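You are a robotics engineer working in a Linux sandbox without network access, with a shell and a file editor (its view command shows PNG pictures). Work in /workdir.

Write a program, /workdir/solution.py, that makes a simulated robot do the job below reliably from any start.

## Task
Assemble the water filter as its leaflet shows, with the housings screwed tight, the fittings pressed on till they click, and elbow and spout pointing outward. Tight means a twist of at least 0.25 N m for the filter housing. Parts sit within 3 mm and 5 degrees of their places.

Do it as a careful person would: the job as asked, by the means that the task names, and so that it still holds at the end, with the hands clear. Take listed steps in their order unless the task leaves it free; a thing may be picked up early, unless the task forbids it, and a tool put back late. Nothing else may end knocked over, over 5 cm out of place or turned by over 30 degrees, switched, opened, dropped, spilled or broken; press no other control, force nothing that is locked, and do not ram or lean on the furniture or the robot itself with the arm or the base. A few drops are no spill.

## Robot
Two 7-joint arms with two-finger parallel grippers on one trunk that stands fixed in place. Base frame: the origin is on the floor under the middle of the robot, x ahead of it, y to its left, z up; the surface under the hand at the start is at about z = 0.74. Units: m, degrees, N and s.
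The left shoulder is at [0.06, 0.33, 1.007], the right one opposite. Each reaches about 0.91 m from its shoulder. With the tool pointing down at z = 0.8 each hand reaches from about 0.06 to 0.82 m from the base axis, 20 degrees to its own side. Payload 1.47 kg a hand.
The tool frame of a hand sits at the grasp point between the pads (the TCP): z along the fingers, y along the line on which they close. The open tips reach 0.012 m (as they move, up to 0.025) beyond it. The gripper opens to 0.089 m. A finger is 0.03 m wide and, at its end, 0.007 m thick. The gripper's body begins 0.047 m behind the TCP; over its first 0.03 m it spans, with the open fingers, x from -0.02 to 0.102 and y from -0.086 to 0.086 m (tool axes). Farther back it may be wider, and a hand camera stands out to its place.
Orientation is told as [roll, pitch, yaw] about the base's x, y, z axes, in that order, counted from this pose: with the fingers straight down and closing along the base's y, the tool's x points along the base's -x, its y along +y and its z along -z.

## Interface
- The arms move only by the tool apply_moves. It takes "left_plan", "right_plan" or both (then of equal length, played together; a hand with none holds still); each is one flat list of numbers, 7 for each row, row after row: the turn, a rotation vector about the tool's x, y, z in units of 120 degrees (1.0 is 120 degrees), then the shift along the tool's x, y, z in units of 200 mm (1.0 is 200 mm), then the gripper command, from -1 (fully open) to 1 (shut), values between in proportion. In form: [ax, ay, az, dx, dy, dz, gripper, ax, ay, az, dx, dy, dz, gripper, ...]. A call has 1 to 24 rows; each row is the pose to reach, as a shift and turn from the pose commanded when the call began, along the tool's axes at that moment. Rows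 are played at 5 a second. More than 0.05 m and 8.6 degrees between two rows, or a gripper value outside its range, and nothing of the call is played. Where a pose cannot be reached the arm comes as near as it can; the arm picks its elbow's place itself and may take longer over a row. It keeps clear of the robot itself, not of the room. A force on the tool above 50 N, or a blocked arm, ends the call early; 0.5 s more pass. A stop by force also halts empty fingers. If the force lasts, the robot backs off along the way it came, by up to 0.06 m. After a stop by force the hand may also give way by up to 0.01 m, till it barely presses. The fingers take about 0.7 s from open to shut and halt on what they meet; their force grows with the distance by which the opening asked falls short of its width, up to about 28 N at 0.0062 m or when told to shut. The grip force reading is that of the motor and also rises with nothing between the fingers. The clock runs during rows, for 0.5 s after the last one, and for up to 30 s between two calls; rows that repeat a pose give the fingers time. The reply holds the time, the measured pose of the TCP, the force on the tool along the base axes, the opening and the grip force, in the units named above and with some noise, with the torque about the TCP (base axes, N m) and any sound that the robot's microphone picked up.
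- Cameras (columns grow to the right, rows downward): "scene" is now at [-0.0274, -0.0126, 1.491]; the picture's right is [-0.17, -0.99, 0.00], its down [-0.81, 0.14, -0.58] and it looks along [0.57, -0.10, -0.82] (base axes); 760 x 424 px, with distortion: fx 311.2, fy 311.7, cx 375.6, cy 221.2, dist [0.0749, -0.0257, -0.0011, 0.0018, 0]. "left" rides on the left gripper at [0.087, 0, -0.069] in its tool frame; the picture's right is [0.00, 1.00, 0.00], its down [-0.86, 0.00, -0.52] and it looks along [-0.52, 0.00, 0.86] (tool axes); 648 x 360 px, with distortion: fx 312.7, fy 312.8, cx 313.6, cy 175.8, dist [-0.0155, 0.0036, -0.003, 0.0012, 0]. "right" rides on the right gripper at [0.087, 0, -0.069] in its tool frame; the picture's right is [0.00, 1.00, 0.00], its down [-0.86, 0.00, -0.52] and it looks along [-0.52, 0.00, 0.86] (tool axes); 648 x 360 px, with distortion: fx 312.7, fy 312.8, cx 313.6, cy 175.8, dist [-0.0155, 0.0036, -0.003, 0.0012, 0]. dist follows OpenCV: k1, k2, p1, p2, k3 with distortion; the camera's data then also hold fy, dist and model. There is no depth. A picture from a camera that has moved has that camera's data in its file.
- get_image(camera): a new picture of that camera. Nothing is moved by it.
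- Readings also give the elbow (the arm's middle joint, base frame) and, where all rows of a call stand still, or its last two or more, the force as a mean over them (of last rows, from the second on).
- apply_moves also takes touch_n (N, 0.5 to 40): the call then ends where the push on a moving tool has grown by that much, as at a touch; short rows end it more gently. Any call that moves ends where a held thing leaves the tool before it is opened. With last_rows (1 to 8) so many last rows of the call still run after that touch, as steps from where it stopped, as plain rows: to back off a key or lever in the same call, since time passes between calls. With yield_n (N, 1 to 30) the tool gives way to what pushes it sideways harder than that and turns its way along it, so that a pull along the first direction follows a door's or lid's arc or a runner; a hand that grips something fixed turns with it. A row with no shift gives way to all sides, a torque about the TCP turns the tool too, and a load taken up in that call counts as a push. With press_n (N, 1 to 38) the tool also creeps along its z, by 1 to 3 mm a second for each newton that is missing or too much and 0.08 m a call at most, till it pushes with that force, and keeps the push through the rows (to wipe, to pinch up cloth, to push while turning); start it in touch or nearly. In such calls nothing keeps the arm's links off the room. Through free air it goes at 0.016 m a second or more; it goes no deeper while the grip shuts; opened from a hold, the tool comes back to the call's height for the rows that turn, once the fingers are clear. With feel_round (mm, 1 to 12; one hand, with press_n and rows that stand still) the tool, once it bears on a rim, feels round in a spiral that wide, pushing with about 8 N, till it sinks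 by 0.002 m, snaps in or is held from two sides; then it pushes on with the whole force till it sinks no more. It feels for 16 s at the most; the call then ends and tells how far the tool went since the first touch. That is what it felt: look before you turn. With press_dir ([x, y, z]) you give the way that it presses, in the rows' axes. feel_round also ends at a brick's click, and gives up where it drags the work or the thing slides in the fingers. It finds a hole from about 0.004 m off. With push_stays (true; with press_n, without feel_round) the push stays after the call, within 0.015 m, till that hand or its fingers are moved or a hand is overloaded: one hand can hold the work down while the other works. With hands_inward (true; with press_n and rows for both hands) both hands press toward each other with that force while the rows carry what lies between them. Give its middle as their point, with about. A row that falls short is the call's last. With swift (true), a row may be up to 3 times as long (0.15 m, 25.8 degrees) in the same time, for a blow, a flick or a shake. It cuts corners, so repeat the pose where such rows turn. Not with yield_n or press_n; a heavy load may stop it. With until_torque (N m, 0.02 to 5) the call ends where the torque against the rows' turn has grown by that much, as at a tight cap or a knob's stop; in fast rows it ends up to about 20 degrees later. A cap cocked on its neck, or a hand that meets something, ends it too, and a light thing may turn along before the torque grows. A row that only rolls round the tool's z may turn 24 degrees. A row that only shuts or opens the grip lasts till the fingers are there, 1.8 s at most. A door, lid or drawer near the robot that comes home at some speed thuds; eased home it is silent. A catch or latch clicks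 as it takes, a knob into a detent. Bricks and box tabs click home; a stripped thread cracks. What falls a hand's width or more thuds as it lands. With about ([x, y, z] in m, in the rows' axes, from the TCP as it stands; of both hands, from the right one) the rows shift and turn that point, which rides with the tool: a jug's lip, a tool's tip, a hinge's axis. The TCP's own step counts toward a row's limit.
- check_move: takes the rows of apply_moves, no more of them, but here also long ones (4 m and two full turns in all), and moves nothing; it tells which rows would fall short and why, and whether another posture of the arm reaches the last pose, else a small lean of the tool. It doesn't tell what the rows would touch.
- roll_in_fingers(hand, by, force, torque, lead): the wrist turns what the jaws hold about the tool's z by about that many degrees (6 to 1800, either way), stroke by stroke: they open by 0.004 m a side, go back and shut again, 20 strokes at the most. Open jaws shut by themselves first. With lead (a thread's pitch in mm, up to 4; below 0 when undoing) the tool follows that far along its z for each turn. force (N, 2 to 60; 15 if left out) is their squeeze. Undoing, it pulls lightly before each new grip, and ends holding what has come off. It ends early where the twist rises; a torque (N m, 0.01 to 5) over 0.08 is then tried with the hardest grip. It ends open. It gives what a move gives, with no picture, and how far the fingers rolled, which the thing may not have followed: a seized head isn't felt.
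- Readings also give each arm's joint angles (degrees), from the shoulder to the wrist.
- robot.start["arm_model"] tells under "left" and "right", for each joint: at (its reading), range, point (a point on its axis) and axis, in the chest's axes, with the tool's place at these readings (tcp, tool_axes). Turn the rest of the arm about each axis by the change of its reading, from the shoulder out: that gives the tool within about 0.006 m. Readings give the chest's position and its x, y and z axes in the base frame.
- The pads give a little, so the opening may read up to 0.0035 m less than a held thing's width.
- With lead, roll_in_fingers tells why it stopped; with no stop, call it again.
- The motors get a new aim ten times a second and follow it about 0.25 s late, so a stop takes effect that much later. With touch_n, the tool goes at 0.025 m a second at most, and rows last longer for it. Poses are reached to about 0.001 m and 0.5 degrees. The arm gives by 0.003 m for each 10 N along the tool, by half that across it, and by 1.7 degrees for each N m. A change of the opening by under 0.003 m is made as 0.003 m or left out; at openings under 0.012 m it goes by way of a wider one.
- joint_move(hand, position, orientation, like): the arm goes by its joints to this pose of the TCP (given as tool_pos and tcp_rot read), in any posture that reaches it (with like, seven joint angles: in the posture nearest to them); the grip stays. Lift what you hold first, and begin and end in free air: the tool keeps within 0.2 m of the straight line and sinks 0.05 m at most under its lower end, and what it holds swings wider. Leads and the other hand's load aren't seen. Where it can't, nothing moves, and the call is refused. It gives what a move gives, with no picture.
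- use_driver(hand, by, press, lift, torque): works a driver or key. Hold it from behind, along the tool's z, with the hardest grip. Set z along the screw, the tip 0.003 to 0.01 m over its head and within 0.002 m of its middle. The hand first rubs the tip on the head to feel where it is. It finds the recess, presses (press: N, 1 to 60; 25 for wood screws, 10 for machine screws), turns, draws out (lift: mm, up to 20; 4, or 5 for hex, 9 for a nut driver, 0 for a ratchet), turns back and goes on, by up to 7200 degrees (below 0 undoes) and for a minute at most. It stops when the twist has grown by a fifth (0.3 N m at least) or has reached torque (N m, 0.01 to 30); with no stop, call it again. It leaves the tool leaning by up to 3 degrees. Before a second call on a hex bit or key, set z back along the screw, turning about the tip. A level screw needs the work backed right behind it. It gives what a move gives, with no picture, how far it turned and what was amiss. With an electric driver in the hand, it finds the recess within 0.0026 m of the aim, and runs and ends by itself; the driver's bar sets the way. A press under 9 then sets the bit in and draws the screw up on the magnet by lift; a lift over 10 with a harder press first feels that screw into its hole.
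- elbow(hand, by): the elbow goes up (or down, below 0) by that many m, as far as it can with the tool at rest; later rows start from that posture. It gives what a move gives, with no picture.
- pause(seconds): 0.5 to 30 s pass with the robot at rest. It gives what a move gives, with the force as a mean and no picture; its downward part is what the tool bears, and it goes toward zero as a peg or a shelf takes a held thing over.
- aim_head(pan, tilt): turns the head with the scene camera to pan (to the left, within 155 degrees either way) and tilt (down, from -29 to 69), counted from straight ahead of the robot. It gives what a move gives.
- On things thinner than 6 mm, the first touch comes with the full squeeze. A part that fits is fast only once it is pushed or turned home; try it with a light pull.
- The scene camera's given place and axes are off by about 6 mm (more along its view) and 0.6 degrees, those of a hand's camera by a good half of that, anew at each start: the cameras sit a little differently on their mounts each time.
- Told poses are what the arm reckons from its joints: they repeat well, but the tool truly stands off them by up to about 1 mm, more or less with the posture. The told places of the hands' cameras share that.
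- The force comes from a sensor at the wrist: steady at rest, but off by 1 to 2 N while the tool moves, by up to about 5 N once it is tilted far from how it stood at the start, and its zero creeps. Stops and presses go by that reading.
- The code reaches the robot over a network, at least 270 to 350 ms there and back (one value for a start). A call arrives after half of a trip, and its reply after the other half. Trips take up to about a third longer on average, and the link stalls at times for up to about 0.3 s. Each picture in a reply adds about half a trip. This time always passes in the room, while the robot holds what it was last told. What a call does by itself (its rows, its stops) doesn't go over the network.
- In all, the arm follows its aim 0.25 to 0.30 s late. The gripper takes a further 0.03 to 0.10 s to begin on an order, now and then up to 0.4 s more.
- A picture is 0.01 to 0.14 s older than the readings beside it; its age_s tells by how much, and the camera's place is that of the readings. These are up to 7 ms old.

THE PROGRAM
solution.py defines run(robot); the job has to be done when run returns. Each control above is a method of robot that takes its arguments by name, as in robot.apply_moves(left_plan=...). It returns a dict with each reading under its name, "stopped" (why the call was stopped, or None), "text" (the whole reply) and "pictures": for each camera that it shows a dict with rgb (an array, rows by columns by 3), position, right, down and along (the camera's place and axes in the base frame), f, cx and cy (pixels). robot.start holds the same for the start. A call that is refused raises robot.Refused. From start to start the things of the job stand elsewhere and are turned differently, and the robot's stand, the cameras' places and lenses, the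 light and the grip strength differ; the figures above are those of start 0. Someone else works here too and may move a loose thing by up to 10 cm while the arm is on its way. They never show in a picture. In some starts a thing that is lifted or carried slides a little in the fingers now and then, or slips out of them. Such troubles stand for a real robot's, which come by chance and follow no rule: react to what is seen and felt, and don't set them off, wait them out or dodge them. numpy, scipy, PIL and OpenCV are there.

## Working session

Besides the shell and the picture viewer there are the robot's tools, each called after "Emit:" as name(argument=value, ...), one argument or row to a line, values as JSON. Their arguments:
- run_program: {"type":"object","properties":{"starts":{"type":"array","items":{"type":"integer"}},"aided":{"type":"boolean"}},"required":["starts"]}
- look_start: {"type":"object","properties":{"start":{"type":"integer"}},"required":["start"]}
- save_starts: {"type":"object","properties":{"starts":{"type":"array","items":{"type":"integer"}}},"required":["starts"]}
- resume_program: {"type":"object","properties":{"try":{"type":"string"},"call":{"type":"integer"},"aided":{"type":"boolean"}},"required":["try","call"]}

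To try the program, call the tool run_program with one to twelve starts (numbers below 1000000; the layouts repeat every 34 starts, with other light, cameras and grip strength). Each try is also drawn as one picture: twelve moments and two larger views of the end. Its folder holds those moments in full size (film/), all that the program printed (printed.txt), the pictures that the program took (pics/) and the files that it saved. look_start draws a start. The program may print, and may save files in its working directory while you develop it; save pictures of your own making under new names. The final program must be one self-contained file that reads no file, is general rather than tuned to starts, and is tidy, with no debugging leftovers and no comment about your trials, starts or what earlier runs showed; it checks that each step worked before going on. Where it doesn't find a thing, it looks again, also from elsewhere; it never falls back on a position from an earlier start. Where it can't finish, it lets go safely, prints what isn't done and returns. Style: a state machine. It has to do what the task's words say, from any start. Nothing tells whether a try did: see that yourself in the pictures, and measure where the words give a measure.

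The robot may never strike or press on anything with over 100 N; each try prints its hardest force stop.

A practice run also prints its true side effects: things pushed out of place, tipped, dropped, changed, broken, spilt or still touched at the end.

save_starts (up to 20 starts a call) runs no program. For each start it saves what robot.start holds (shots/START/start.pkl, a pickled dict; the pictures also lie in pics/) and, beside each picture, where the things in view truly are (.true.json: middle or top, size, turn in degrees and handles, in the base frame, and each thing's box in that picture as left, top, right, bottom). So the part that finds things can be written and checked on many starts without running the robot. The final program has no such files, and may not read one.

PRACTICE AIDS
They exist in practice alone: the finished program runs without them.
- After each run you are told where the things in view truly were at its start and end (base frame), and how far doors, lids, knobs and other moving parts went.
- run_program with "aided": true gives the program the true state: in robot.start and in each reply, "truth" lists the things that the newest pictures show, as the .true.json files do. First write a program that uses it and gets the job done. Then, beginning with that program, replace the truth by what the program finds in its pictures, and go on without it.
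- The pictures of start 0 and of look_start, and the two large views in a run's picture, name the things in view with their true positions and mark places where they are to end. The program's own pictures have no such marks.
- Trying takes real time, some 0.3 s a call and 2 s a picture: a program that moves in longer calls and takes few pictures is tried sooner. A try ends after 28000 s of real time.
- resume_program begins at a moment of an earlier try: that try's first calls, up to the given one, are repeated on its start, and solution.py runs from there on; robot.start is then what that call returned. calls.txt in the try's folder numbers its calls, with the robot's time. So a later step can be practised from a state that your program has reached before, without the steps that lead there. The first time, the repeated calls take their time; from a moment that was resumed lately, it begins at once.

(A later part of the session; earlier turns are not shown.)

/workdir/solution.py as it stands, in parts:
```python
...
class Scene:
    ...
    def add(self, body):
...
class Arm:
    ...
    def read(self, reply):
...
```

```bash
cd /workdir; sed -n 300,580p src/80_job.py
```

```text
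        arm.move(self.way_out)
        return self.decide

    def grasp(self):
        """Closes the fingers on the part and lifts it.  For a ring the tips go down till they touch."""
        arm, body, plan = self.task.arm, self.task.body, self.task.plan
        self.way_out, self.views = backed(plan.pick.tool, HOVER), []
        arm.move(self.way_out)
        if body.kind == "ring":
            arm.feel(raised(plan.pick.tool, -3.5), 3)
        elif not arm.feel(plan.pick.tool, 5):
            arm.move(backed(arm.pose, 1))
        if not within(arm.pose, plan.pick.tool, 4.5, 3):
            raise Mishap(f"the hand met something on its way to the {body.kind}")
        arm.set_opening(0)
        if not -3.5 < arm.width - plan.grasp.width < 5:
            width = arm.width
            arm.set_opening(plan.grasp.opening)
            self.misses[body] += 1
            if self.misses[body] > 1:
                self.lose(body)
            raise Mishap(f"the fingers closed to {width:.0f} mm on the {body.kind}")
        offset = (inverse(arm.pose) @ plan.pick.tool)[:3, 3] * (1, 0, 1)
        self.as_taken = self.in_hand = frame(origin=offset) @ inverse(plan.grasp.tool)
        self.way_out = raised(arm.pose, Planner(self.scene, arm).lift_for(body))
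        self.scene.held, self.tries = body, 0
        if not arm.feel(self.way_out, 20):
            self.scene.held, self.way_out = None, backed(plan.pick.tool, HOVER)
            arm.feel(plan.pick.tool, 5)
            arm.set_opening(plan.grasp.opening)
            raise Mishap(f"the {body.kind} does not lift freely")
        self.mind_grip()
        self.foreman.barred.pop()
        return self.carry

    def carry(self):
        self.travel(self.task.arm, self.task.plan.place.joints)
        self.mind_grip()
        return self.align

    def sight(self, on_base):
        """Looks how the part lies in the hand and where its goal, given on the base, really is."""
        arm, task = self.arm, self.task
        view = arm.look()
        self.mind_grip()
        in_hand, has_slid = self.scene.sight_held(view, arm.pose, self.as_taken)
        if in_hand is not None:
            self.in_hand, self.as_taken = in_hand, in_hand if has_slid else self.as_taken
        task.body.pose = arm.pose @ self.in_hand
        if task.step:
            task.goal = self.see_base(view, task.step, task.body) @ on_base
            if in_hand is None:
                raise Mishap(f"the {task.body.kind} is not seen in the fingers as it was taken")

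    def align(self):
        """Lowers the part stop by stop, and by sight brings it exactly over its goal.  A housing
        that bears on the tip of the plug has its closed end down."""
        arm, task = self.arm, self.task
        self.way_out = arm.pose
        on_base = task.step and inverse(self.scene.base.pose) @ task.goal
        for number, height in enumerate(task.stops):
            if number and not arm.feel(self.tool_at(height), 5):
                if task.body.kind == "housing" and self.height() > PLUG_TIP:
                    self.as_taken = self.in_hand = self.in_hand @ END_FOR_END
                raise Mishap(f"the {task.body.kind} met something over its seat")
            for _ in range(3):
                self.sight(on_base)
                if not within(self.tool_at(height), arm.pose, 14, 10):
                    raise Mishap(f"the {task.body.kind} has shifted in the fingers")
                settled = within(self.tool_at(height), arm.pose, 2.5, 2)
                arm.move(self.tool_at(height))
                if settled:
                    break
        arm.rest()
        self.idle_force, arm.clicked = arm.force, False
        return self.insert

    def insert(self):
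        """Lowers the part until it bears, and feels for the way in if that is too soon."""
        arm, task = self.arm, self.task
        if arm.feel(self.tool_at(-3), 4, 1.6 if task.step else 5):
            arm.feel(self.tool_at(-9 if task.step else -25), 4)
        caught = 9 if task.body.kind in FITTINGS else task.slack + 4
        if task.step and self.height() > caught:
            arm.push_down(10, 4, feel_round=4 + 2 * min(self.tries, 2))
        self.mind_grip()
        if task.step and not -6 < self.height() < caught:
            raise Mishap(f"the {task.body.kind} stops {self.height():.0f} mm over its place")
        return self.press if task.step and task.body.kind in FITTINGS else self.release

    def press(self):
        """Presses a fitting on until it clicks.  With no click heard, a light pull tells."""
        arm = self.arm
        for force in (18, 26, 34):
            if not arm.clicked:
                arm.push_down(force, 10)
        if not arm.clicked:
            arm.unload(self.idle_force)
            if arm.feel(raised(arm.pose, 6), 5):
                raise Mishap(f"the {self.task.body.kind} did not click on")
        self.secured.add(self.task.body)
        return self.release

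    def release(self):
        """Lets go and draws back."""
        arm, task = self.arm, self.task
        arm.unload(self.idle_force)
        self.scene.held, task.body.pose = None, task.goal
        task.body.freedom = FLAT if abs(task.goal[2, 2]) > 0.99 else FREE
        if task.step:
            self.note_seated(task.step, task.body)
        arm.set_opening(round(max(task.plan.grasp.width, arm.width) + LET_GO))
        self.way_out = backed(arm.pose, HOVER)
        arm.move(self.way_out)
        return self.decide if task.step and task.body.kind == "housing" else self.check

    def tamp(self):
        """Frees a ring that is caught on its collar.  One finger presses its high side onto the
        rim and wipes it off; then both go down beside the collar."""
        arm, task = self.task.arm, self.task
        self.travel(arm, task.plan.place.joints, TAMP_OPENING)
        on_base, self.way_out, self.views = inverse(self.scene.base.pose) @ task.plan.place.tool, arm.pose, []
        tool = self.see_base(arm.look(), task.step) @ on_base
        start = tool @ shift(y=TAMP_DRAG * np.sign(tool[:3, 1] @ task.body.pose[:3, 2]))
        arm.move(raised(start, 28))
        arm.feel(raised(start, 9), 2.5, 1.6)
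        arm.follow(blend(arm.pose, raised(tool, arm.pose[2, 3] - tool[2, 3] - 0.5), np.linspace(0, 1, 7)[1:]))
        arm.feel(tool, 9, 1.6)
        arm.move(raised(tool, HOVER))
        self.note_seated(task.step, task.body)
        return self.check

    def check(self):
        """Looks whether the part has stayed where it was put.  A ring often catches on its collar."""
        task, view = self.task, self.arm.look()
        self.way_out = None
        if task.step:
            self.see_base(view, task.step, task.body)
        body, goal, centre = task.body, task.body.pose, task.body.centre
        if task.step and body.kind == "ring":
            seen = self.scene.confirm(body, view, FREE / 2, RING_CAUGHT)
        else:
            seen = self.scene.confirm(body, view, FREE if task.step else body.freedom * (1, 1, 0.25, 0.3, 0.3, 1))
        stayed = norm(body.centre - centre) < (4 if task.step else 10) and angle_between(body.pose[:3, 2], goal[:3, 2]) < 8
        if seen and not stayed and body.kind == "ring":
            self.scene.unmount(body)
        elif body not in self.secured and not (seen and stayed):
            self.lose(body)
            raise Mishap(f"the {body.kind} is not seen where it was put")
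        elif task.step:
            self.note_seated(task.step, body)
        return self.decide

    # ---- Screwing a housing tight

    def straddle(self):
        """Brings the open fingers down on both sides of a housing's band."""
        step = next(filter(self.is_seated, self.open_steps()))
        housing, self.views = self.seated[step], []
        strokes, arm = min(((Planner(self.scene, arm).best_strokes(housing), arm) for arm in self.arms
                            if span(arm, housing.centre) < 860), key=lambda pair: pair[0].cost, default=(NO_MOVE, None))
        if not np.isfinite(strokes.cost):
            return self.give_up
        grip = frame(origin=-housing.pose[:3, 3]) @ strokes.tool
        self.travel(arm, arm.chain.descend(backed(strokes.tool, 40)[None], strokes.joints)[0][0], SCREW_OPENING)
        self.see_base(arm.look(), step)
        self.screwing = Screwing(step, frame(origin=housing.pose[:3, 3]), grip, strokes.angle)
        tool = self.screwing.foot @ grip
        self.way_out = backed(tool, 40)
        arm.move(self.way_out)
        if not arm.feel(tool, 5) and not within(arm.pose, tool, 3, 3):
            raise Mishap("the hand met something on its way to the housing")
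        return self.stroke

    def seize(self):
        """Shuts the fingers on the housing's band."""
        self.screwing.strokes += 1
        self.arm.set_opening(0)
        trouble = ("is not between the fingers" if abs(self.arm.width - 56) > 3.5 else
                   "turns without getting tight" if self.screwing.turned > 2400 or self.screwing.strokes > 100 else None)
        if trouble:
            self.arm.set_opening(SCREW_OPENING)
            self.lose(self.seated[self.screwing.step])
            raise Mishap(f"the housing {trouble}")

    def wind(self, angles, **options):
        """Turns the gripped housing clockwise down its thread.  False if it was stopped."""
        arm, screwing, before = self.arm, self.screwing, self.arm.pose
        room = max(0, screwing.foot[2, 3] - TABLE - screwing.step.seat[2, 3] + THREAD_DEPTH)
        way = shift(z=-np.minimum(THREAD_PITCH * angles / 360, room)) @ turn(Z, -angles)
        unhindered = arm.follow(screwing.foot @ way @ inverse(screwing.foot) @ before, **options)
        motion = arm.pose @ inverse(before)
        angle = 90 - heading(motion @ turn(Z, 90))
        band = point_of(motion @ screwing.foot, (0, 0, 105))
        screwing.foot = shift(*band[:2], screwing.foot[2, 3] - min(THREAD_PITCH * angle / 360, room))
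        screwing.turned += angle
        return unhindered

    def turn_back(self):
        """Opens the fingers and takes them round to the start of a stroke."""
        arm, screwing = self.arm, self.screwing
        arm.set_opening(SCREW_OPENING)
        angle = 90 - heading(arm.pose @ inverse(screwing.grip) @ turn(Z, 90))
        arm.follow(screwing.foot @ turn(Z, np.linspace(-angle, 0, 2 + int(abs(angle) / 8))[1:]) @ screwing.grip)

    def stroke(self):
        """Turns the housing by one stroke of the wrist, or until it resists."""
        self.seize()
        unhindered = self.wind(np.arange(7.5, self.screwing.stroke + 1, 7.5), until_torque=SNUG)
        self.turn_back()
        return self.stroke if unhindered else self.tighten

    def tighten(self):
        """Turns the housing on in small steps, and reads the twist after each with the hand at rest."""
        arm, screwing, twists = self.arm, self.screwing, [0.0]
        arm.rest()
        idle = arm.twist_about(screwing.foot[:3, 3])
        self.seize()
        while twists[-1] < TIGHT and len(twists) < 16:
            self.wind(np.full(2, 2.0))
            twists.append(arm.twist_about(screwing.foot[:3, 3]) - idle)
        if max(twists) > TIGHT_ENOUGH and twists[-1] > SNUG:
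            return self.withdraw
        self.turn_back()
        return self.tighten if twists[-1] > SNUG else self.stroke

    def withdraw(self):
        """Lets go of a tight housing and notes where the base has come to stand."""
        arm, step = self.arm, self.screwing.step
        self.secured.add(self.seated[step])
        self.note_seated(step, self.seated[step], THREAD_DEPTH)
        arm.set_opening(SCREW_OPENING)
        self.way_out = backed(arm.pose, 40)
        arm.move(self.way_out)
        self.see_base(arm.look(), step)
        return self.decide

    # ---- Trouble, and the end

    def recover(self):
        """Gets the hand into free air after a mishap, and notes if it has lost its part."""
        arm, held = self.arm, self.scene and self.scene.held
        arm.rest(1.5)
        if held and arm.width < EMPTY_WIDTH:
            self.scene.held, held.pose = None, arm.pose @ self.in_hand
            self.lose(held)
            self.scene.hints[held.kind] = [np.r_[held.centre[:2], TABLE + 30]]
        elif not held and arm.opening == 0 and arm.width > EMPTY_WIDTH:
            arm.set_opening(min(FULL_OPENING, round(arm.width + LET_GO)))
        if self.way_out is not None:
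            way_out, self.way_out = self.way_out, None
            arm.move(way_out)
        return self.decide if self.scene else self.survey

    def lay_down(self):
        """Lowers the held part gently just where it is, and lets go."""
        arm, held = self.task.arm, self.scene.held
        arm.feel(raised(arm.pose, TABLE - arm.pose[2, 3]), 4)
        arm.set_opening(min(FULL_OPENING, round(arm.width + LET_GO)))
        self.scene.held, held.pose, self.way_out = None, arm.pose @ self.in_hand, backed(arm.pose, HOVER)
        self.lose(held)
        arm.move(self.way_out)
        return self.decide

    def give_up(self):
        return self.lay_down if self.scene.held else self.finish

    def finish(self):
        """Takes both hands clear of the work."""
        for arm in (self.arm, self.arm.other):
            if np.abs(arm.joints - arm.parked).max() > 25:
                self.travel(arm, arm.parked)

    def report(self):
        undone = [f"{step.kind} (stage {step.stage})" for step in STEPS if not self.is_done(step)]
        print("Not done: " + ", ".join(undone) if undone else "The filter is assembled.")


def run(robot):
    job = Job(robot)
    job.run(job.survey)
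```

Emit:
resume_program(
  try="030_start217",
  call=127,
  aided=true,
)

```text
start 217: the program ran to its end; ended at 575 s after 156 calls; force stops 0; side effects: none; picture: runs/033_start217/film.png
truly, at the start (base frame, m): filter base middle [0.562, 0.005, 0.771], turned 125.0 degrees; sealing ring middle [0.513, 0.386, 0.758], turned -90.0 degrees; sediment cartridge middle [0.664, 0.274, 0.798], turned -52.0 degrees; cartridge plug middle [0.598, 0.37, 0.765], turned -90.0 degrees; sealing ring middle [0.513, 0.299, 0.758], turned -90.0 degrees; carbon cartridge middle [0.456, 0.485, 0.79], turned -59.0 degrees; cartridge plug middle [0.677, 0.361, 0.763], turned 95.0 degrees; sealing ring middle [0.513, 0.212, 0.758], turned -90.0 degrees; resin cartridge middle [0.744, 0.089, 0.79], turned 173.0 degrees; cartridge plug middle [0.75, 0.4, 0.756], turned 96.0 degrees; filter housing middle [0.615, -0.458, 0.772], turned -93.0 degrees; filter housing middle [0.704, -0.282, 0.776], turned -1.0 degrees; filter housing middle [0.491, -0.458, 0.768], turned -16.0 degrees; inlet elbow middle [0.753, 0.022, 0.749], turned -110.0 degrees; pressure gauge middle [0.518, -0.342, 0.765], turned 94.0 degrees; flow knob middle [0.436, -0.267, 0.752], turned 112.0 degrees
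truly, at the end (base frame, m): filter base middle [0.563, 0.005, 0.771], turned 124.0 degrees; sealing ring middle [0.536, -0.013, 0.778], turned -138.0 degrees; sediment cartridge middle [0.664, 0.274, 0.798], turned -52.0 degrees; cartridge plug middle [0.598, 0.37, 0.765], turned -90.0 degrees; sealing ring middle [0.586, -0.085, 0.778], turned -32.0 degrees; carbon cartridge middle [0.456, 0.485, 0.79], turned -59.0 degrees; cartridge plug middle [0.677, 0.361, 0.763], turned 95.0 degrees; sealing ring middle [0.487, 0.059, 0.778], turned -18.0 degrees; resin cartridge middle [0.744, 0.089, 0.79], turned 173.0 degrees; cartridge plug middle [0.75, 0.4, 0.756], turned 96.0 degrees; filter housing middle [0.615, -0.458, 0.772], turned -93.0 degrees; filter housing middle [0.704, -0.282, 0.776], turned -1.0 degrees; filter housing middle [0.491, -0.458, 0.768], turned -16.0 degrees; inlet elbow middle [0.753, 0.022, 0.749], turned -110.0 degrees; pressure gauge middle [0.518, -0.342, 0.765], turned 94.0 degrees; flow knob middle [0.436, -0.267, 0.752], turned 112.0 degrees
0 mishaps; ['Not done: sediment (stage 3), carbon (st'] []  real 310 s, sim 575 s
```

```bash
cd /workdir; dev/build.sh final; python - <<'E'
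import ast,re,collections
src=open('solution.py').read()
t=ast.parse(src)
names=collections.Counter(re.findall(r'[A-Za-z_][A-Za-z_0-9]*',src))
for n in ast.walk(t):
    if isinstance(n,(ast.FunctionDef,ast.ClassDef)) and names[n.name]<2: print('unused def',n.name)
    if isinstance(n,ast.Name) and isinstance(n.ctx,ast.Store) and names[n.id]<2: print('unused name',n.id,n.lineno)
    if isinstance(n,ast.Attribute) and isinstance(n.ctx,ast.Store) and names[n.attr]<2: print('unused attr',n.attr,n.lineno)
    if isinstance(n,(ast.Import,ast.ImportFrom)):
        for a in n.names:
            if names[a.asname or a.name]<2: print('unused import',a.name)
for f in ast.walk(t):
    if isinstance(f,ast.FunctionDef):
        st={};ld=set()
        for n in ast.walk(f):
            if isinstance(n,ast.Name):
                if isinstance(n.ctx,ast.Store): st[n.id]=n.lineno
                else: ld.add(n.id)
        for a in f.args.args:
            if a.arg!='self': st[a.arg]=f.lineno
        for k,v in st.items():
            if k not in ld and k!='_': print('unused local',f.name,k,v)
print(max(len(l) for l in src.splitlines()))
E
grep -n -i -E "trial|start [0-9]|debug|truth|open\(|pickle|TODO|print\(" solution.py; cat src/40_camera.py
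```

```text
2603 solution.py
unused def __post_init__
141
448:            todo = np.flatnonzero((strain > 1) & (norm(wrist) < 730) & ((bend > 0) | (goals[:, 2, 2] > -0.93)))
449:            if len(todo) == 0:
451:            seed = np.tile([0.0, 10, 0, 110, 0, bend, 0], (len(todo), 1))
452:            seed[:, 0] = azimuth_of(wrist[todo]) * np.sign(self.axes[0, 2])
454:            seed[:, 6] = heading(inverse(tools) @ goals[todo]) * np.sum(axes[:, 6] * tools[:, :3, 2], 1)
455:            joints, miss = self.descend(goals[todo], seed)
458:            better = found < strain[todo]
459:            best[todo[better]], strain[todo[better]] = joints[better], found[better]
1195:        while todo := [kind for kind in self.missing() if tried.get(kind) != len(self.bodies)]:
1196:            kind = min(todo, key=lambda kind: kind in tried and kind not in FURNISHINGS or tried.get(kind, 0) / 100)
2082:                print(f"While in '{state.__name__}': {mishap}")
2598:        print("Not done: " + ", ".join(undone) if undone else "The filter is assembled.")


# --------------------------------------------------------------------------------------------
# Pictures
# --------------------------------------------------------------------------------------------

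# Each colour as log(R/G), log(B/G) and log(G), counted from the table's wood: mean, then spread.
COLOURS = {
    "wood": ((0.0, 0.0, -0.03), (0.04, 0.05, 0.2)),
    "teal": ((-0.395, 0.49, -0.42), (0.035, 0.04, 0.26)),
    "white": ((-0.275, 0.44, 0.33), (0.03, 0.045, 0.24)),
    "black": ((-0.21, 0.47, -1.36), (0.07, 0.08, 0.27)),
    "grey": ((-0.255, 0.44, -0.14), (0.05, 0.06, 0.27)),
    "orange": ((0.29, -0.52, -0.43), (0.09, 0.12, 0.32)),
    "red": ((0.79, 0.36, -1.0), (0.16, 0.08, 0.3)),
    "green": ((-1.02, -0.32, -0.08), (0.15, 0.11, 0.24)),
    "blue": ((-0.59, 0.95, -0.45), (0.17, 0.13, 0.34)),
    "glass on teal": ((-0.47, 0.65, -0.36), (0.06, 0.06, 0.22)),
    "glass on wood": ((-0.33, 0.49, -0.23), (0.09, 0.11, 0.17)),
}


# Edges of a finger that stand out against the table, counted from the middle of its tip's inner edge.
FINGER_EDGES = np.array([[(15.3, 7.2, -17.8), (15.3, 7.2, -5.3)], [(15.3, 6.2, -3.8), (15.3, 3.2, -3.8)],
                         [(11.0, 0.2, -2.8), (-12.0, 0.2, -2.8)], [(-15.0, 0.2, -8.8), (-15.0, 0.2, -25.8)]])


class Camera:
    """A hand camera, with its true pose in the tool frame and the colour in which it sees the table."""

    def __init__(self, picture):
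        self.matrix = np.array([[picture["f"], 0, picture["cx"]],
                                [0, picture.get("fy", picture["f"]), picture["cy"]], [0, 0, 1]])
        self.height, self.width = picture["rgb"].shape[:2]
        self.maps = cv2.initUndistortRectifyMap(self.matrix, np.array(picture.get("dist", np.zeros(5)), float),
                                                None, self.matrix, (self.width, self.height), cv2.CV_32FC1)
        self.mount, self.wood = CAMERA_IN_TOOL, None


class View:
    """One picture, free of distortion, with the place from which it was taken."""

    def __init__(self, camera, picture, opening):
        self.camera, self.opening = camera, opening
        self.rgb = cv2.remap(picture["rgb"], *camera.maps, cv2.INTER_CUBIC, borderMode=cv2.BORDER_REPLICATE)
        axes = np.transpose([picture["right"], picture["down"], picture["along"]])
        self.tool = frame(Rotation.from_matrix(axes).as_matrix(), 1000 * np.array(picture["position"])) @ inverse(CAMERA_IN_TOOL)
        self.fingers, self.nudge = finger_body(self.tool, opening), np.eye(4)
        self.smooth = cv2.GaussianBlur(np.sqrt(self.rgb.astype(np.float32) + 8), (0, 0), 0.6)
        self.likeness, self.likeliest = {}, None

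    def tints(self):
        red, green, blue = np.moveaxis(2 * np.log(self.smooth), -1, 0)
        return np.dstack([red - green, blue - green, green])

    def weigh_colours(self):
        """Works out the log-likelihood of each colour at each pixel.  The exposure differs from
        picture to picture, so it is taken from the wood or the boards in view."""
        tints, gains = self.tints() - self.camera.wood, []
        for name in ("wood", "teal"):
            offsets = tints[::3, ::3].reshape(-1, 3) - COLOURS[name][0]
            gains.append(offsets[(norm(offsets[:, :2]) < 0.08) & (np.abs(offsets[:, 2]) < 0.6)])
        gains = np.vstack([gains[0], gains[1][::4], np.zeros((100, 3))])
        tints -= np.median(gains, 0).astype(np.float32)
        for name, (mean, spread) in COLOURS.items():
            distance = np.sum(((tints - np.float32(mean)) / np.float32(spread)) ** 2, -1)
            self.likeness[name] = (-5.5 * np.log1p(distance / 8) - np.sum(np.log(spread))).astype(np.float16)
        self.likeliest = np.max([np.float32(likeness) for likeness in self.likeness.values()], 0)

    @property
    def pose(self):
        return self.tool @ self.nudge @ self.camera.mount

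    @property
    def eye(self):
        return self.pose[:3, 3]

    def project(self, points):
        pose = self.pose
        seen = (points - pose[:3, 3]) @ (pose[:3, :3] @ self.camera.matrix.T)
        return np.where(seen[..., 2:] > 10, seen[..., :2] / np.maximum(seen[..., 2:], 10), -1e4)

    def shows(self, pixels, border=2):
        return ((pixels > border) & (pixels < np.array([self.camera.width, self.camera.height]) - 1 - border)).all(-1)

    def look_up(self, picture, pixels):
        """A map's values at the nearest pixels; those outside the picture get its border's."""
        column = np.clip(pixels[..., 0] + 0.5, 0, self.camera.width - 1).astype(int)
        return picture[np.clip(pixels[..., 1] + 0.5, 0, self.camera.height - 1).astype(int), column]

    def paint(self, picture, points, value, grow=0):
        """Fills the convex outline of some points."""
        depth = (points - self.eye) @ self.pose[:3, 2]
        if (depth > 20).sum() > 2:
            hull = cv2.convexHull(np.clip(self.project(points[depth > 20]), -9000, 9000).astype(np.float32))
            cv2.fillConvexPoly(picture, np.int32(hull * 16), value, shift=4)
            if grow:
                cv2.polylines(picture, [np.int32(hull * 16)], True, value, 2 * grow, shift=4)

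    def bearings(self, pixels):
        return np.c_[pixels, np.ones(len(pixels))] @ inverse(self.camera.matrix).T


def crossing(eye_a, ray_a, eye_b, ray_b):
    """Where pairs of rays meet, and the angle in radians by which they miss each other."""
    ray_a, ray_b, between = unit(ray_a), unit(ray_b), eye_b - eye_a
    normal = np.cross(ray_a, ray_b)
    size = norm(normal) + 1e-9
    far_a, far_b = (np.sum(np.cross(between, ray) * normal, -1) / size ** 2 for ray in (ray_b, ray_a))
    points = (eye_a + ray_a * far_a[:, None] + eye_b + ray_b * far_b[:, None]) / 2
    return points, np.sum(between * normal, -1) / size / np.hypot(far_a, far_b)


def feature_pairs(views):
    """Features found in two views: the views' numbers and the two bearings."""
    sift, matcher, features, pairs = cv2.SIFT_create(1500, contrastThreshold=0.015), cv2.BFMatcher(), [], []
    for view in views:
        spots, looks = sift.detectAndCompute(cv2.cvtColor(view.rgb, cv2.COLOR_RGB2GRAY), None)
        features.append((view.bearings(np.reshape([spot.pt for spot in spots], (-1, 2)) - 0.25), looks))
    for (i, (ways_a, looks_a)), (j, (ways_b, looks_b)) in itertools.combinations(enumerate(features), 2):
        if min(len(ways_a), len(ways_b)) > 2 and norm(views[i].eye - views[j].eye) > 40:
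            pairs += [(i, j, *ways_a[best.queryIdx], *ways_b[best.trainIdx])
                      for best, second in matcher.knnMatch(looks_a, looks_b, 2) if best.distance < 0.75 * second.distance]
    return np.reshape(pairs, (-1, 8))


def place_mount(camera, views):
    """Finds where a camera really sits on the hand, from where its views show the open fingers."""
    view, brightness = views[0], np.median([view.smooth.sum(2) for view in views], 0)
    edges = np.linspace(*FINGER_EDGES.swapaxes(0, 1), 10, axis=1) + (0, view.opening / 2, tip_depth(view.opening))
    edges, offset = np.concatenate([edges, edges[:, ::-1] * (1, -1, 1)]), np.zeros(3)
    pixels = view.project(moved(view.tool, edges))
    inward = unit(pixels[:, -1] - pixels[:, 0])[:, None, ::-1] * (0.8, -0.8)
    for step, count in ((1.0, 14), (0.25, 5), (0.06, 4)):
        blurred = cv2.GaussianBlur(brightness, (0, 0), 0.3 + step)
        variants = offset + step * grid(*[np.arange(-count, count + 1)] * 3)
        pixels = view.project(moved(view.tool, edges - variants[:, None, None]))
        outside, inside = (ndimage.map_coordinates(blurred, (pixels + side * inward).T[::-1], order=1, mode="nearest")
                           for side in (-1, 1))
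        offset = variants[np.argmax(np.sum(outside - inside, (0, 1)))]
    camera.mount = frame(origin=offset) @ camera.mount


def reconcile(views, cameras=()):
    """Nudges the views, and turns the mounts of some cameras about the finger tips, until the
    rays to each feature meet and the features of the table top lie at its height."""
    tools, mounts = np.array([view.tool for view in views]), np.array([view.camera.mount for view in views])
    owned = np.array([[view.camera is camera for camera in cameras] for view in views], float)

    def corrections(values):
        own, turns = values[:6 * len(views)].reshape(-1, 6), 0.3 * values[6 * len(views):].reshape(-1, 3)
        return frame(origin=1.5 * own[:, :3]) @ spin(0.15 * own[:, 3:]), turns

    def meet(values):
        nudges, turns = corrections(values)
        poses = tools @ nudges @ spin(owned @ turns) @ mounts
        a, b = poses[pairs[:, 0].astype(int)], poses[pairs[:, 1].astype(int)]
        points, miss = crossing(a[:, :3, 3], np.einsum("nij,nj->ni", a[:, :3, :3], pairs[:, 2:5]),
                                b[:, :3, 3], np.einsum("nij,nj->ni", b[:, :3, :3], pairs[:, 5:8]))
        return np.array([miss * views[0].camera.matrix[0, 0], 0.3 * (points[:, 2] - TABLE)])

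    values, pairs = np.zeros(6 * len(views) + 3 * len(cameras)), feature_pairs(views)
    miss, height = meet(values)
    pairs = pairs[(np.abs(miss) < 10) & (height > -8) & (height < 100)]
    for number in range(4):
        misfit = meet(values)
        slope = np.transpose([(meet(values + step) - misfit).ravel() for step in 0.01 * np.eye(len(values))]) / 0.01
        on_table = (np.abs(misfit) < 1).all(0) & (number > 1)
        values += robust_step(slope, -misfit.ravel(), np.r_[np.ones(len(pairs)), on_table], values)
    nudges, turns = corrections(values)
    for view, nudge in zip(views, nudges):
        view.nudge = nudge
    for camera, turned in zip(cameras, turns):
        camera.mount = spin(turned) @ camera.mount


def find_wood(camera, views):
    """Takes the warmest large patch of colour under the camera for the table's wood."""
    floor = grid(np.arange(420, 800, 6), np.arange(-500, 500, 6), [TABLE])
    tints = np.vstack([view.look_up(view.tints(), view.project(floor))[view.shows(view.project(floor))] for view in views])
    warmth = tints[:, 0] - tints[:, 1]
    camera.wood = np.median(tints[np.abs(warmth - np.percentile(warmth, 85)) < 0.15], 0)
```

```bash
cd /workdir; cat src/50_sight.py
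```

```text
# --------------------------------------------------------------------------------------------
# Finding things: a search over coloured regions, then a fit to the edges
# --------------------------------------------------------------------------------------------

PAINTS = ["elsewhere", "wood", "teal", "paper", "chrome", "glass", "white", "black", "grey", "orange", "red", "green", "blue"]
REST_TILTS = {"ring": (0,), "plug": (0, 42, 126, 180), "gauge": (0, 66, 90, 180), "knob": (0, 90, 180), "spout": (90,)}
SIDED = ("elbow", "spout", *FURNISHINGS)
FACING = ("leaflet", "ring board", "spout board")
CARTRIDGES = ("sediment", "carbon", "resin")
TWO_ENDED = ("ring", *CARTRIDGES)
TWO_FACED = {"base": 2, "plug": 0, "housing": 0}  # easily mistaken for themselves, turned about this axis


def nudged(poses, steps, pivots):
    """Poses shifted and turned about pivots by steps of (x, y, z, rotation vector)."""
    return frame(origin=pivots + steps[..., :3]) @ spin(steps[..., 3:]) @ frame(origin=-pivots) @ poses


def find_table(views):
    """The near right and far left corners of the wooden top."""
    xs, ys = np.arange(100, 1400, 5), np.arange(-1100, 1000, 5)
    floor, votes = grid(xs, ys, [TABLE]), 0
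    for view in views:
        pixels = view.project(floor)
        wood = np.maximum(view.likeness["wood"], view.likeness["teal"] - 0.05) > np.maximum(view.likeliest - 0.1, 1)
        seen = view.shows(pixels) & ~view.fingers.hides(view.eye, floor) & (norm(floor - view.eye) < 1000)
        votes = votes + seen * np.where(view.look_up(wood, pixels), 1, -0.7)
    wood = ndimage.binary_opening(votes.reshape(len(xs), len(ys)) > 0.9, iterations=2)
    corners = []
    for places, counts, size in zip((xs, ys), (wood.sum(1), wood.sum(0)), TABLE_SIZE):
        edge = np.convolve(np.minimum(counts, 30) - 8, np.ones(size // 5), "valid")
        corners.append(places[np.argmax(edge)] + np.array([0.0, size]))
    return np.transpose(corners)


def drawing(view, body, grow=0):
    """A body as the view would show it, in numbers of PAINTS."""
    def layer(solid):
        return max(solid.half) < 100, -norm(point_of(body.pose, solid.pose[:3, 3]) - view.eye)

    drawn = np.zeros(view.rgb.shape[:2], np.uint8)
    for solid in sorted(body.solids, key=layer):
        view.paint(drawn, moved(body.pose, hull(solid)), PAINTS.index(solid.colour), grow * (solid.colour != "teal"))
        if body.kind == "ring":
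            view.paint(drawn, moved(body.pose @ solid.pose, circle(24) * (solid.bore - 1.5 * grow)), 0)
    return drawn


class Evidence:
    """How strongly the pixels of a view speak for each colour, beyond what known things explain."""

    def __init__(self, view, table, bodies):
        self.view, self.maps = view, {}
        self.expected = np.zeros(view.rgb.shape[:2], np.uint8)
        view.paint(self.expected, grid(np.linspace(*table[:, 0], 30), np.linspace(*table[:, 1], 30), [TABLE]), 1)
        for body in sorted(bodies, key=lambda body: (body.kind not in FURNISHINGS, -norm(body.centre - view.eye))):
            drawn = drawing(view, body, 2)
            np.copyto(self.expected, drawn, where=drawn > 0)
        self.cover = self.expected > PAINTS.index("teal")
        self.blind = drawing(view, view.fingers, 3) > 0

    def likeness(self, colour):
        known = self.view.likeness
        if colour == "glass":
            return np.max([known["glass on teal"], known["glass on wood"], known["blue"]], 0).astype(np.float32)
        return known["white" if colour == "paper" else colour].astype(np.float32)

    def background(self):
        """The log-likelihood of each pixel if it shows what is expected there."""
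        if "background" not in self.maps:
            anything = self.view.likeliest
            loose = {"elsewhere": 0.3, "paper": 1.5, "chrome": 0, "glass": 0}
            layers = [anything - loose[name] if name in loose else self.likeness(name) for name in PAINTS]
            for name in ("paper", "white"):
                layers[PAINTS.index(name)] = np.maximum(self.likeness("white"), anything - 1.5)
            self.maps["background"] = np.take_along_axis(np.array(layers), self.expected[None], 0)[0]
        return self.maps["background"]

    def of(self, colour):
        """A map from -1 (this colour is not here) to 1 (it is here, and nothing known explains it)."""
        if colour not in self.maps:
            if colour == "chrome":
                odds = np.where((self.expected == 0) | self.cover, 0, np.clip(3 - self.background(), -0.4, 2))
            else:
                odds = self.likeness(colour) - np.maximum(self.background(), self.view.likeliest - 2.5)
            odds = np.clip(odds / 2.5, np.where(self.cover, -0.2, -0.5 if colour == "paper" else -1), 1)
            odds = cv2.GaussianBlur(np.where(self.blind, 0, odds).astype(np.float32), (0, 0), 0.8)
            odds[[0, -1]], odds[:, [0, -1]] = 0, 0
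            self.maps[colour] = odds
        return self.maps[colour]


def probes(body, count):
    """Points spread over the outside of a body, by colour."""
    spread = {}
    for solid in (solid for solid in body.solids if solid.half[0] * max(solid.half) > 25):
        points = skin(solid, body.reach / 14)
        spread.setdefault(solid.colour, []).append(points[body.gap(moved(body.pose, points)) > -0.05])
    spread = {colour: np.vstack(points) for colour, points in spread.items()}
    total = sum(np.sqrt(len(points)) for points in spread.values())
    return {colour: points[np.random.default_rng(0).permutation(len(points))[:int(count * np.sqrt(len(points)) / total)]]
            for colour, points in spread.items()}


def region_score(points, poses, evidence):
    """For each pose, the mean evidence under the probe points, summed over the views."""
    score = np.zeros(len(poses))
    for colour, local in points.items():
        placed = moved(poses, local).astype(np.float32)
        for item in evidence:
            score += item.view.look_up(item.of(colour), item.view.project(placed)).sum(1)
    return score / sum(map(len, points.values()))


def coloured_places(body, evidence, table, count):
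    """Clouds of points in space at which the views agree on a body's main colour, best first."""
    step, colour = 5.0, body.solids[0].colour
    corner = np.r_[table[0] - 30, TABLE + 3]
    size = np.int32(np.r_[np.minimum(table[1], (1050, 800)) + 30 - corner[:2], 165] / step)
    votes, seen = np.zeros((2, *size[::-1]), np.float32)
    for item in evidence:
        lens = item.view.camera.matrix @ inverse(item.view.pose)[:3]
        weight = np.float32(~item.blind * np.where(item.cover, 0.35, 1))
        layers = np.dstack([item.of(colour) * weight, weight])
        for level in range(size[2]):
            plane = lens @ np.transpose([(step, 0, 0, 0), (0, step, 0, 0), (*(corner + level * step * Z), 1)])
            warped = cv2.warpPerspective(layers, plane, size[:2], flags=cv2.INTER_LINEAR | cv2.WARP_INVERSE_MAP)
            warped[np.add.outer(plane[2, 1] * np.arange(size[1]), plane[2, 0] * np.arange(size[0])) + plane[2, 2] < 30] = 0
            votes[level] += warped[..., 0]
            seen[level] += warped[..., 1]
    agreement = (votes / (seen + 1.5)).T
    blur = np.sort(body.solids[0].half)[1] / 2.5 / step
    density, places = ndimage.gaussian_filter(np.maximum(agreement, 0) ** 2, blur, mode="constant"), []
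    cells = np.argwhere(agreement > 0.1)
    while len(places) < count and len(cells):
        distance = norm(cells - cells[np.argmax(density[tuple(cells.T)])]) * step
        cloud = cells[distance < 0.8 * body.reach]
        cloud = cloud[agreement[tuple(cloud.T)] > 0.6 * agreement[tuple(cloud.T)].max()]
        places.append(corner + step * cloud)
        cells = cells[distance > max(body.reach * 0.9, 30)]
    return places


def guesses(body, spots, rng, count, known):
    """Random poses of a body that put its first solid on one of the spots.  If the body is only
    free to lie flat, they are poses in which it can rest on the ground there."""
    rotation = turn(Z, rng.uniform(-1, 1, count) * (35 if body.kind in FACING else 180))
    if body.kind in FURNISHINGS:
        return frame(rotation[:, :3, :3], rng.choice(spots, count))
    askew = rng.random((2, count)) < 0.5 * body.freedom[2]
    lean = np.where(askew[0], np.degrees(np.arccos(rng.uniform(-1, 1, count))), rng.choice(REST_TILTS.get(body.kind, (0, 90, 90)), count))
    roll = np.where(askew[1], rng.uniform(0, 360, count), rng.choice((-90, 90), count))
    rotation = (rotation @ turn(Y, lean) @ turn(Z, roll))[:, :3, :3]
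    anchors = rng.choice(skin(body.solids[0], body.reach / 10), count)
    poses = frame(rotation, rng.choice(spots, count) - np.einsum("nij,nj->ni", rotation, anchors))
    if body.freedom[2]:
        return poses
    lowest = moved(poses, np.vstack([hull(solid) for solid in body.solids]))[..., 2].min(1)
    return raised(poses, ground_under(point_of(poses, body.middle), known) - lowest)


def distinct(body, poses, scores, count, apart):
    """The best of some poses that differ from each other in place or bearing."""
    marks = moved(poses, body.middle + body.reach * np.array([Z, -Z, X if body.kind in SIDED else 0 * X]))
    chosen, left = [], np.argsort(-scores)
    while len(left) and len(chosen) < count:
        chosen.append(left[0])
        left = left[norm(marks[left] - marks[left[0]]).max(1) > apart]
    return poses[chosen], scores[chosen]


def climb(body, poses, evidence, rng, points=90, start=0.25, end=0.012, tries=24):
    """Lets each pose wander toward better agreement with the coloured regions."""
    points = probes(body, points)
    scale = body.freedom * np.repeat([body.reach, 57], 3)
    for size in np.geomspace(start, end, 14):
        steps = rng.normal(size=(len(poses), tries, 6)) * scale * size * (rng.random((len(poses), tries, 6)) < 0.6)
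        steps[:, 0] = 0
        variants = nudged(poses[:, None], steps, point_of(poses, body.middle)[:, None])
        lowest = moved(variants, np.vstack(list(points.values())))[..., 2].min(-1) - TABLE
        scores = region_score(points, variants.reshape(-1, 4, 4), evidence).reshape(lowest.shape)
        scores -= 0.1 * np.maximum(-1 - lowest, 0) + 0.005 * np.maximum(lowest - 16, 0)
        if body.kind in FACING:
            scores -= np.abs(heading(variants)) > 35
        poses, scores = variants[np.arange(len(poses)), scores.argmax(1)], scores.max(1)
    return poses, scores


def outline_in_view(body, view, others):
    """The points of a body's outline that a view shows, their pixels and directions in the picture,
    and the zoom: close up, where a pixel is finer than the shapes are known, several count as one."""
    eye, grain = point_of(inverse(body.pose), view.eye), norm(body.centre - view.eye) / view.camera.matrix[0, 0]
    zoom = max(1, 0.65 / grain)
    pieces = [outline(solid, eye, 4 * grain * zoom) for solid in body.solids]
    local, ways = (np.vstack(part) for part in zip(*pieces))
    points = moved(body.pose, local)
    pixels = view.project(points)
    along = view.project(moved(body.pose, local + ways)) - pixels
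    keep = view.shows(pixels, 4) & (norm(along) > 0.1) & (points[:, 2] > TABLE - 1)
    sight = unit(body.centre - view.eye)
    nearby = [other for other in others if norm(np.cross(sight, other.centre - view.eye)) < other.reach + 1.3 * body.reach]
    for other in (body, view.fingers, *nearby):
        keep[keep] = ~other.hides(view.eye, points[keep])
    return local[keep], pixels[keep], unit(along[keep]), zoom


def edge_profiles(body, view, others, span):
    """The visible outline points of a body, their pixels and normals in the picture, and the
    strength of the edges found along these normals, in steps of half a pixel."""
    local, pixels, along, zoom = outline_in_view(body, view, others)
    if len(local) == 0:
        return None
    normals = along[:, ::-1] * (1, -1)
    line = pixels[:, None] + normals[:, None] * zoom * np.arange(-span - 1, span + 1.1, 0.5)[:, None]
    tones = sum(cv2.remap(view.smooth, (line + aside * along[:, None]).astype(np.float32), None, cv2.INTER_LINEAR,
                          borderMode=cv2.BORDER_REPLICATE) for aside in (-1.2, 0, 1.2)) / 3
    return local, pixels, normals / zoom, norm(tones[:, 3:-1] - tones[:, 1:-3])


def nearest_edges(strength, expected):
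    """The offset of the edge next to the expected one in each profile, and the trust it deserves."""
    rows, offsets = np.arange(len(strength)), (np.arange(strength.shape[1]) - strength.shape[1] // 2) / 2
    peaks = (strength[:, 1:-1] >= strength[:, :-2]) & (strength[:, 1:-1] > strength[:, 2:])
    column = np.argmax(peaks * strength[:, 1:-1] * np.exp(-((offsets[1:-1] - expected[:, None]) / 1.6) ** 2), 1) + 1
    before, top, after = (strength[rows, column + i] for i in (-1, 0, 1))
    between = np.clip(0.25 * (after - before) / np.maximum(2 * top - before - after, 1e-6), -0.5, 0.5)
    return offsets[column] + between, peaks[rows, column - 1] * top ** 2 / (top ** 2 + 0.35 ** 2)


def fit_edges(body, views, others, spread, spans, pivot=None, weight=150):
    """Moves a body, by about `spread` along and about the axes of a pivot frame, until its outline
    lies on the edges in the views.  Returns the share of the outline that found an edge."""
    pivot = frame(origin=body.centre) if pivot is None else pivot
    start, axes, rng = body.pose, pivot[:3, :3], np.random.default_rng(0)
    values, support = np.zeros(6), 0.0

    def pose_at(values):
        return nudged(start, ((values * spread).reshape(values.shape[:-1] + (2, 3)) @ axes.T).reshape(values.shape), pivot[:3, 3])

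    for span in spans:
        strengths, slopes = [], []
        for view in views:
            found = edge_profiles(body, view, others, span)
            if found:
                local, pixels, normals, strength = found
                shifted = view.project(moved(pose_at(values + 0.01 * np.eye(6)), local))
                slopes.append(np.sum((shifted - pixels) * normals, -1).T / 0.01)
                strengths.append(strength)
        if sum(map(len, strengths)) < 12:
            return 0.0
        strength, slope, step = np.vstack(strengths), np.vstack(slopes), np.zeros(6)
        if span > 3:
            some = rng.permutation(len(slope))[:700]
            merit = np.pad(strength / (strength + 0.5), ((0, 0), (1, 1)), constant_values=0.2)
            for size in np.geomspace(1, 0.04, 10):
                variants = step + size * rng.normal(size=(300, 6)) * (np.arange(300) > 0)[:, None]
                columns = np.clip(np.rint(2 * (variants @ slope[some].T + span)) + 1, 0, merit.shape[1] - 1).astype(int)
                step = variants[np.argmax(merit[some, columns].mean(1) - 0.002 * np.sum((values + variants) ** 2, 1))]
        target, trust = nearest_edges(strength, slope @ step)
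        step += robust_step(slope, target - slope @ step, trust * min(1, weight / len(slope)), values + step)
        values = values + step
        body.pose, support = pose_at(values), np.mean(trust * (np.abs(slope @ step - target) < 0.9))
    return support


def colour_match(body, evidence):
    """How well the colours inside a body's outline suit it: the mean evidence, and its sum over
    the views with the area counted in squares of the body's reach."""
    total, area = 0.0, 1e-3
    for item in evidence:
        drawn = drawing(item.view, body)
        scale = (item.view.camera.matrix[0, 0] * body.reach / norm(body.centre - item.view.eye)) ** 2
        for colour in {solid.colour for solid in body.solids}:
            total += item.of(colour)[drawn == PAINTS.index(colour)].sum() / scale
        area += np.count_nonzero(drawn[~item.blind]) / scale
    return total / area, total


def ground_under(points, bodies):
    """The height of the table, the boards or the base under each point."""
    sky = points.mean(0) + 1e6 * Z
    tops = [sky[2] - ray_entry(solid, body.pose, sky, unit(points - sky))
            for body in bodies if body.kind in FURNISHINGS[1:] for solid in body.solids]
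    return np.max([np.full(len(points), TABLE), *tops], 0)


def stood_up(body, end, others):
    """The body exactly on end, with its axis up or down, or None if nothing is there to carry it."""
    pose = turned_about(body.pose, swing(body.pose[:3, 2], end * Z), point_of(body.pose, body.solids[0].pose[:3, 3]))
    points = moved(pose, body.skin)
    rises = np.round(ground_under(points, others) - points[:, 2], 1)
    rises, votes = np.unique(rises[(np.abs(rises) < 16) & body.faces(-end)], return_counts=True)
    return body.at(raised(pose, rises[np.argmax(votes)]), FLAT) if len(rises) else None


def turned_over(body, axis=0):
    """A body's pose after half a turn about one of its axes through its middle."""
    return turned_about(body.pose, turn(body.pose[:3, axis], 180), body.centre)


def socket_vote(knob, view, others):
    """The knob's ends differ only in the dark socket.  Over 0 if the end that a view shows is as
    the knob's pose has it, under 0 if it is the other one."""
    eye = point_of(inverse(knob.pose), view.eye) - knob.middle
    end = np.sign(eye[2])
    points = moved(knob.pose, knob.middle + 12.5 * end * Z + np.vstack([2 * circle(8), 9 * circle(16)]))
    pixels = view.project(points)
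    if not view.shows(pixels).all() or any(other.hides(view.eye, points).any() for other in (view.fingers, *others)):
        return 0.0
    blue = view.look_up(view.rgb[..., 2], pixels)
    darkness = np.clip(blue[:8].min() / (np.median(blue[8:]) + 1) - 0.7, -0.2, 0.2)
    return end * darkness * max(abs(unit(eye)[2]) - 0.25, 0) * (400 / norm(eye)) ** 2


Sighting = namedtuple("Sighting", "merit match support body")


def sighting(body, evidence, others, spans=(5, 3, 2)):
    """Fits a body to the edges and tells how well it then agrees with the views."""
    spread = (6, 6, 6, 2, 2, 2) if body.kind in FURNISHINGS else np.repeat([3, np.clip(200 / body.reach, 4, 10)], 3)
    support = fit_edges(body, [item.view for item in evidence], others, body.freedom * spread, spans)
    if body.kind == "knob" and sum(socket_vote(body, item.view, others) for item in evidence) < -0.01:
        body.pose = turned_over(body)
    match, total = colour_match(body, evidence)
    sunk = max(0, TABLE - 1.5 - body.bottom) if body.kind not in FURNISHINGS else 0
    merit = (total / max(len(evidence), 1) + 0.3) * support ** 1.5 * (1 if body.freedom[2] else 1.15) / (1 + 0.15 * sunk)
    return Sighting(merit, match, support, body)


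def best_sighting(shape, poses, evidence, others):
    """The best fit that starts from one of these poses, from the same turned over, or on end."""
    def best(bodies, count=1, spans=(5, 3, 2)):
        return sorted((sighting(body, evidence, others, spans) for body in bodies if body), key=lambda one: -one.merit)[:count]

    kind = shape.kind
    found = best([shape.at(pose) for pose in poses], 3, (10, 5, 3) if kind in FURNISHINGS else (5, 3))
    first = found[0].body
    again = [one.body for one in found]
    if kind in TWO_FACED:
        again.append(shape.at(turned_over(first, TWO_FACED[kind])))
    if kind not in FURNISHINGS:
        again += [stood_up(first, end, others) for end in (1, -1) if end > 0 or kind not in TWO_ENDED]
    return best(again)[0]


def clearness(view, body, others):
    """How well a view shows the place of a body: 1 for a free view from 400 mm."""
    marks = body.centre + 0.5 * body.reach * np.array([X, -X, Y, -Y, Z])
    framed = view.shows(view.project(marks)) & ~view.fingers.hides(view.eye, marks)
    hidden = np.any([other.hides(view.eye, marks) for other in others] or [False], 0)
    return np.mean(framed * np.where(hidden, 0.3, 1)) * (400 / max(norm(body.centre - view.eye), 330)) ** 2


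def coverage(body, views, others):
    return sum(clearness(view, body, others) for view in views)


def best_views(evidence, body, others, count=5):
    worth = np.array([clearness(item.view, body, others) for item in evidence])
    return [evidence[number] for number in np.argsort(-worth)[:count] if worth[number] > 0.1]


def search_furnishing(body, evidence, table, known):
    """The likeliest sighting of one of the large things."""
    rng = np.random.default_rng(0)
    poses = guesses(body, grid(np.arange(table[0, 0], 1050, 10), np.arange(*table[:, 1], 10), [TABLE]), rng, 5000, known)
    poses, _ = distinct(body, poses, region_score(probes(body, 40), poses, evidence), 40, 0.5 * body.reach)
    poses, _ = distinct(body, *climb(body, poses, evidence, rng), 6, 0.5 * body.reach)
    return best_sighting(body, climb(body, poses, evidence, rng, 900, 0.08, 0.005, 12)[0], evidence, known)


def search_place(kind, spots, evidence, known, former):
    """The likeliest sighting of a part at a cloud of points that have its colour.  In doubt, a
    part that was there before has stayed in its former pose."""
    rng, body = np.random.default_rng(0), Body(kind, np.eye(4))
    body.pose = frame(origin=spots.mean(0) - body.middle)
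    evidence = best_views(evidence, body, known)
    if not evidence:
        return Sighting(0, 0, 0, body)
    starts = []
    for shape, count in ((body.at(body.pose, FLAT), 5), (body, 7)):
        poses = guesses(shape, spots, rng, 1800, known)
        poses, _ = distinct(shape, poses, region_score(probes(shape, 40), poses, evidence), 4 * count, 0.4 * body.reach)
        starts += list(distinct(shape, *climb(shape, poses, evidence, rng), count, 0.3 * body.reach)[0])
    found = best_sighting(body, starts, evidence, known)
    if former is not None and norm(point_of(former, body.middle) - found.body.centre) < 15:
        stayed = sighting(body.at(former), evidence, known)
        return stayed if stayed.merit > 0.75 * found.merit else found
    return found


def search_holder(board, evidence, known):
    """The likeliest sighting of the spout standing in its holder."""
    body = Body("spout", board.pose @ SPOUT_HOLDER)
    evidence = best_views(evidence, body, [], 6)
    poses = body.pose @ turn(Z, np.arange(0, 360, 3))
    poses, _ = distinct(body, poses, region_score(probes(body, 300), poses, evidence), 5, 15)
    return max((sighting(Body("spout", pose, freedom=np.array([0.5, 0.5, 0.05, 0.3, 0.3, 1])), evidence, known)
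                for pose in poses), key=lambda one: one.merit)
```

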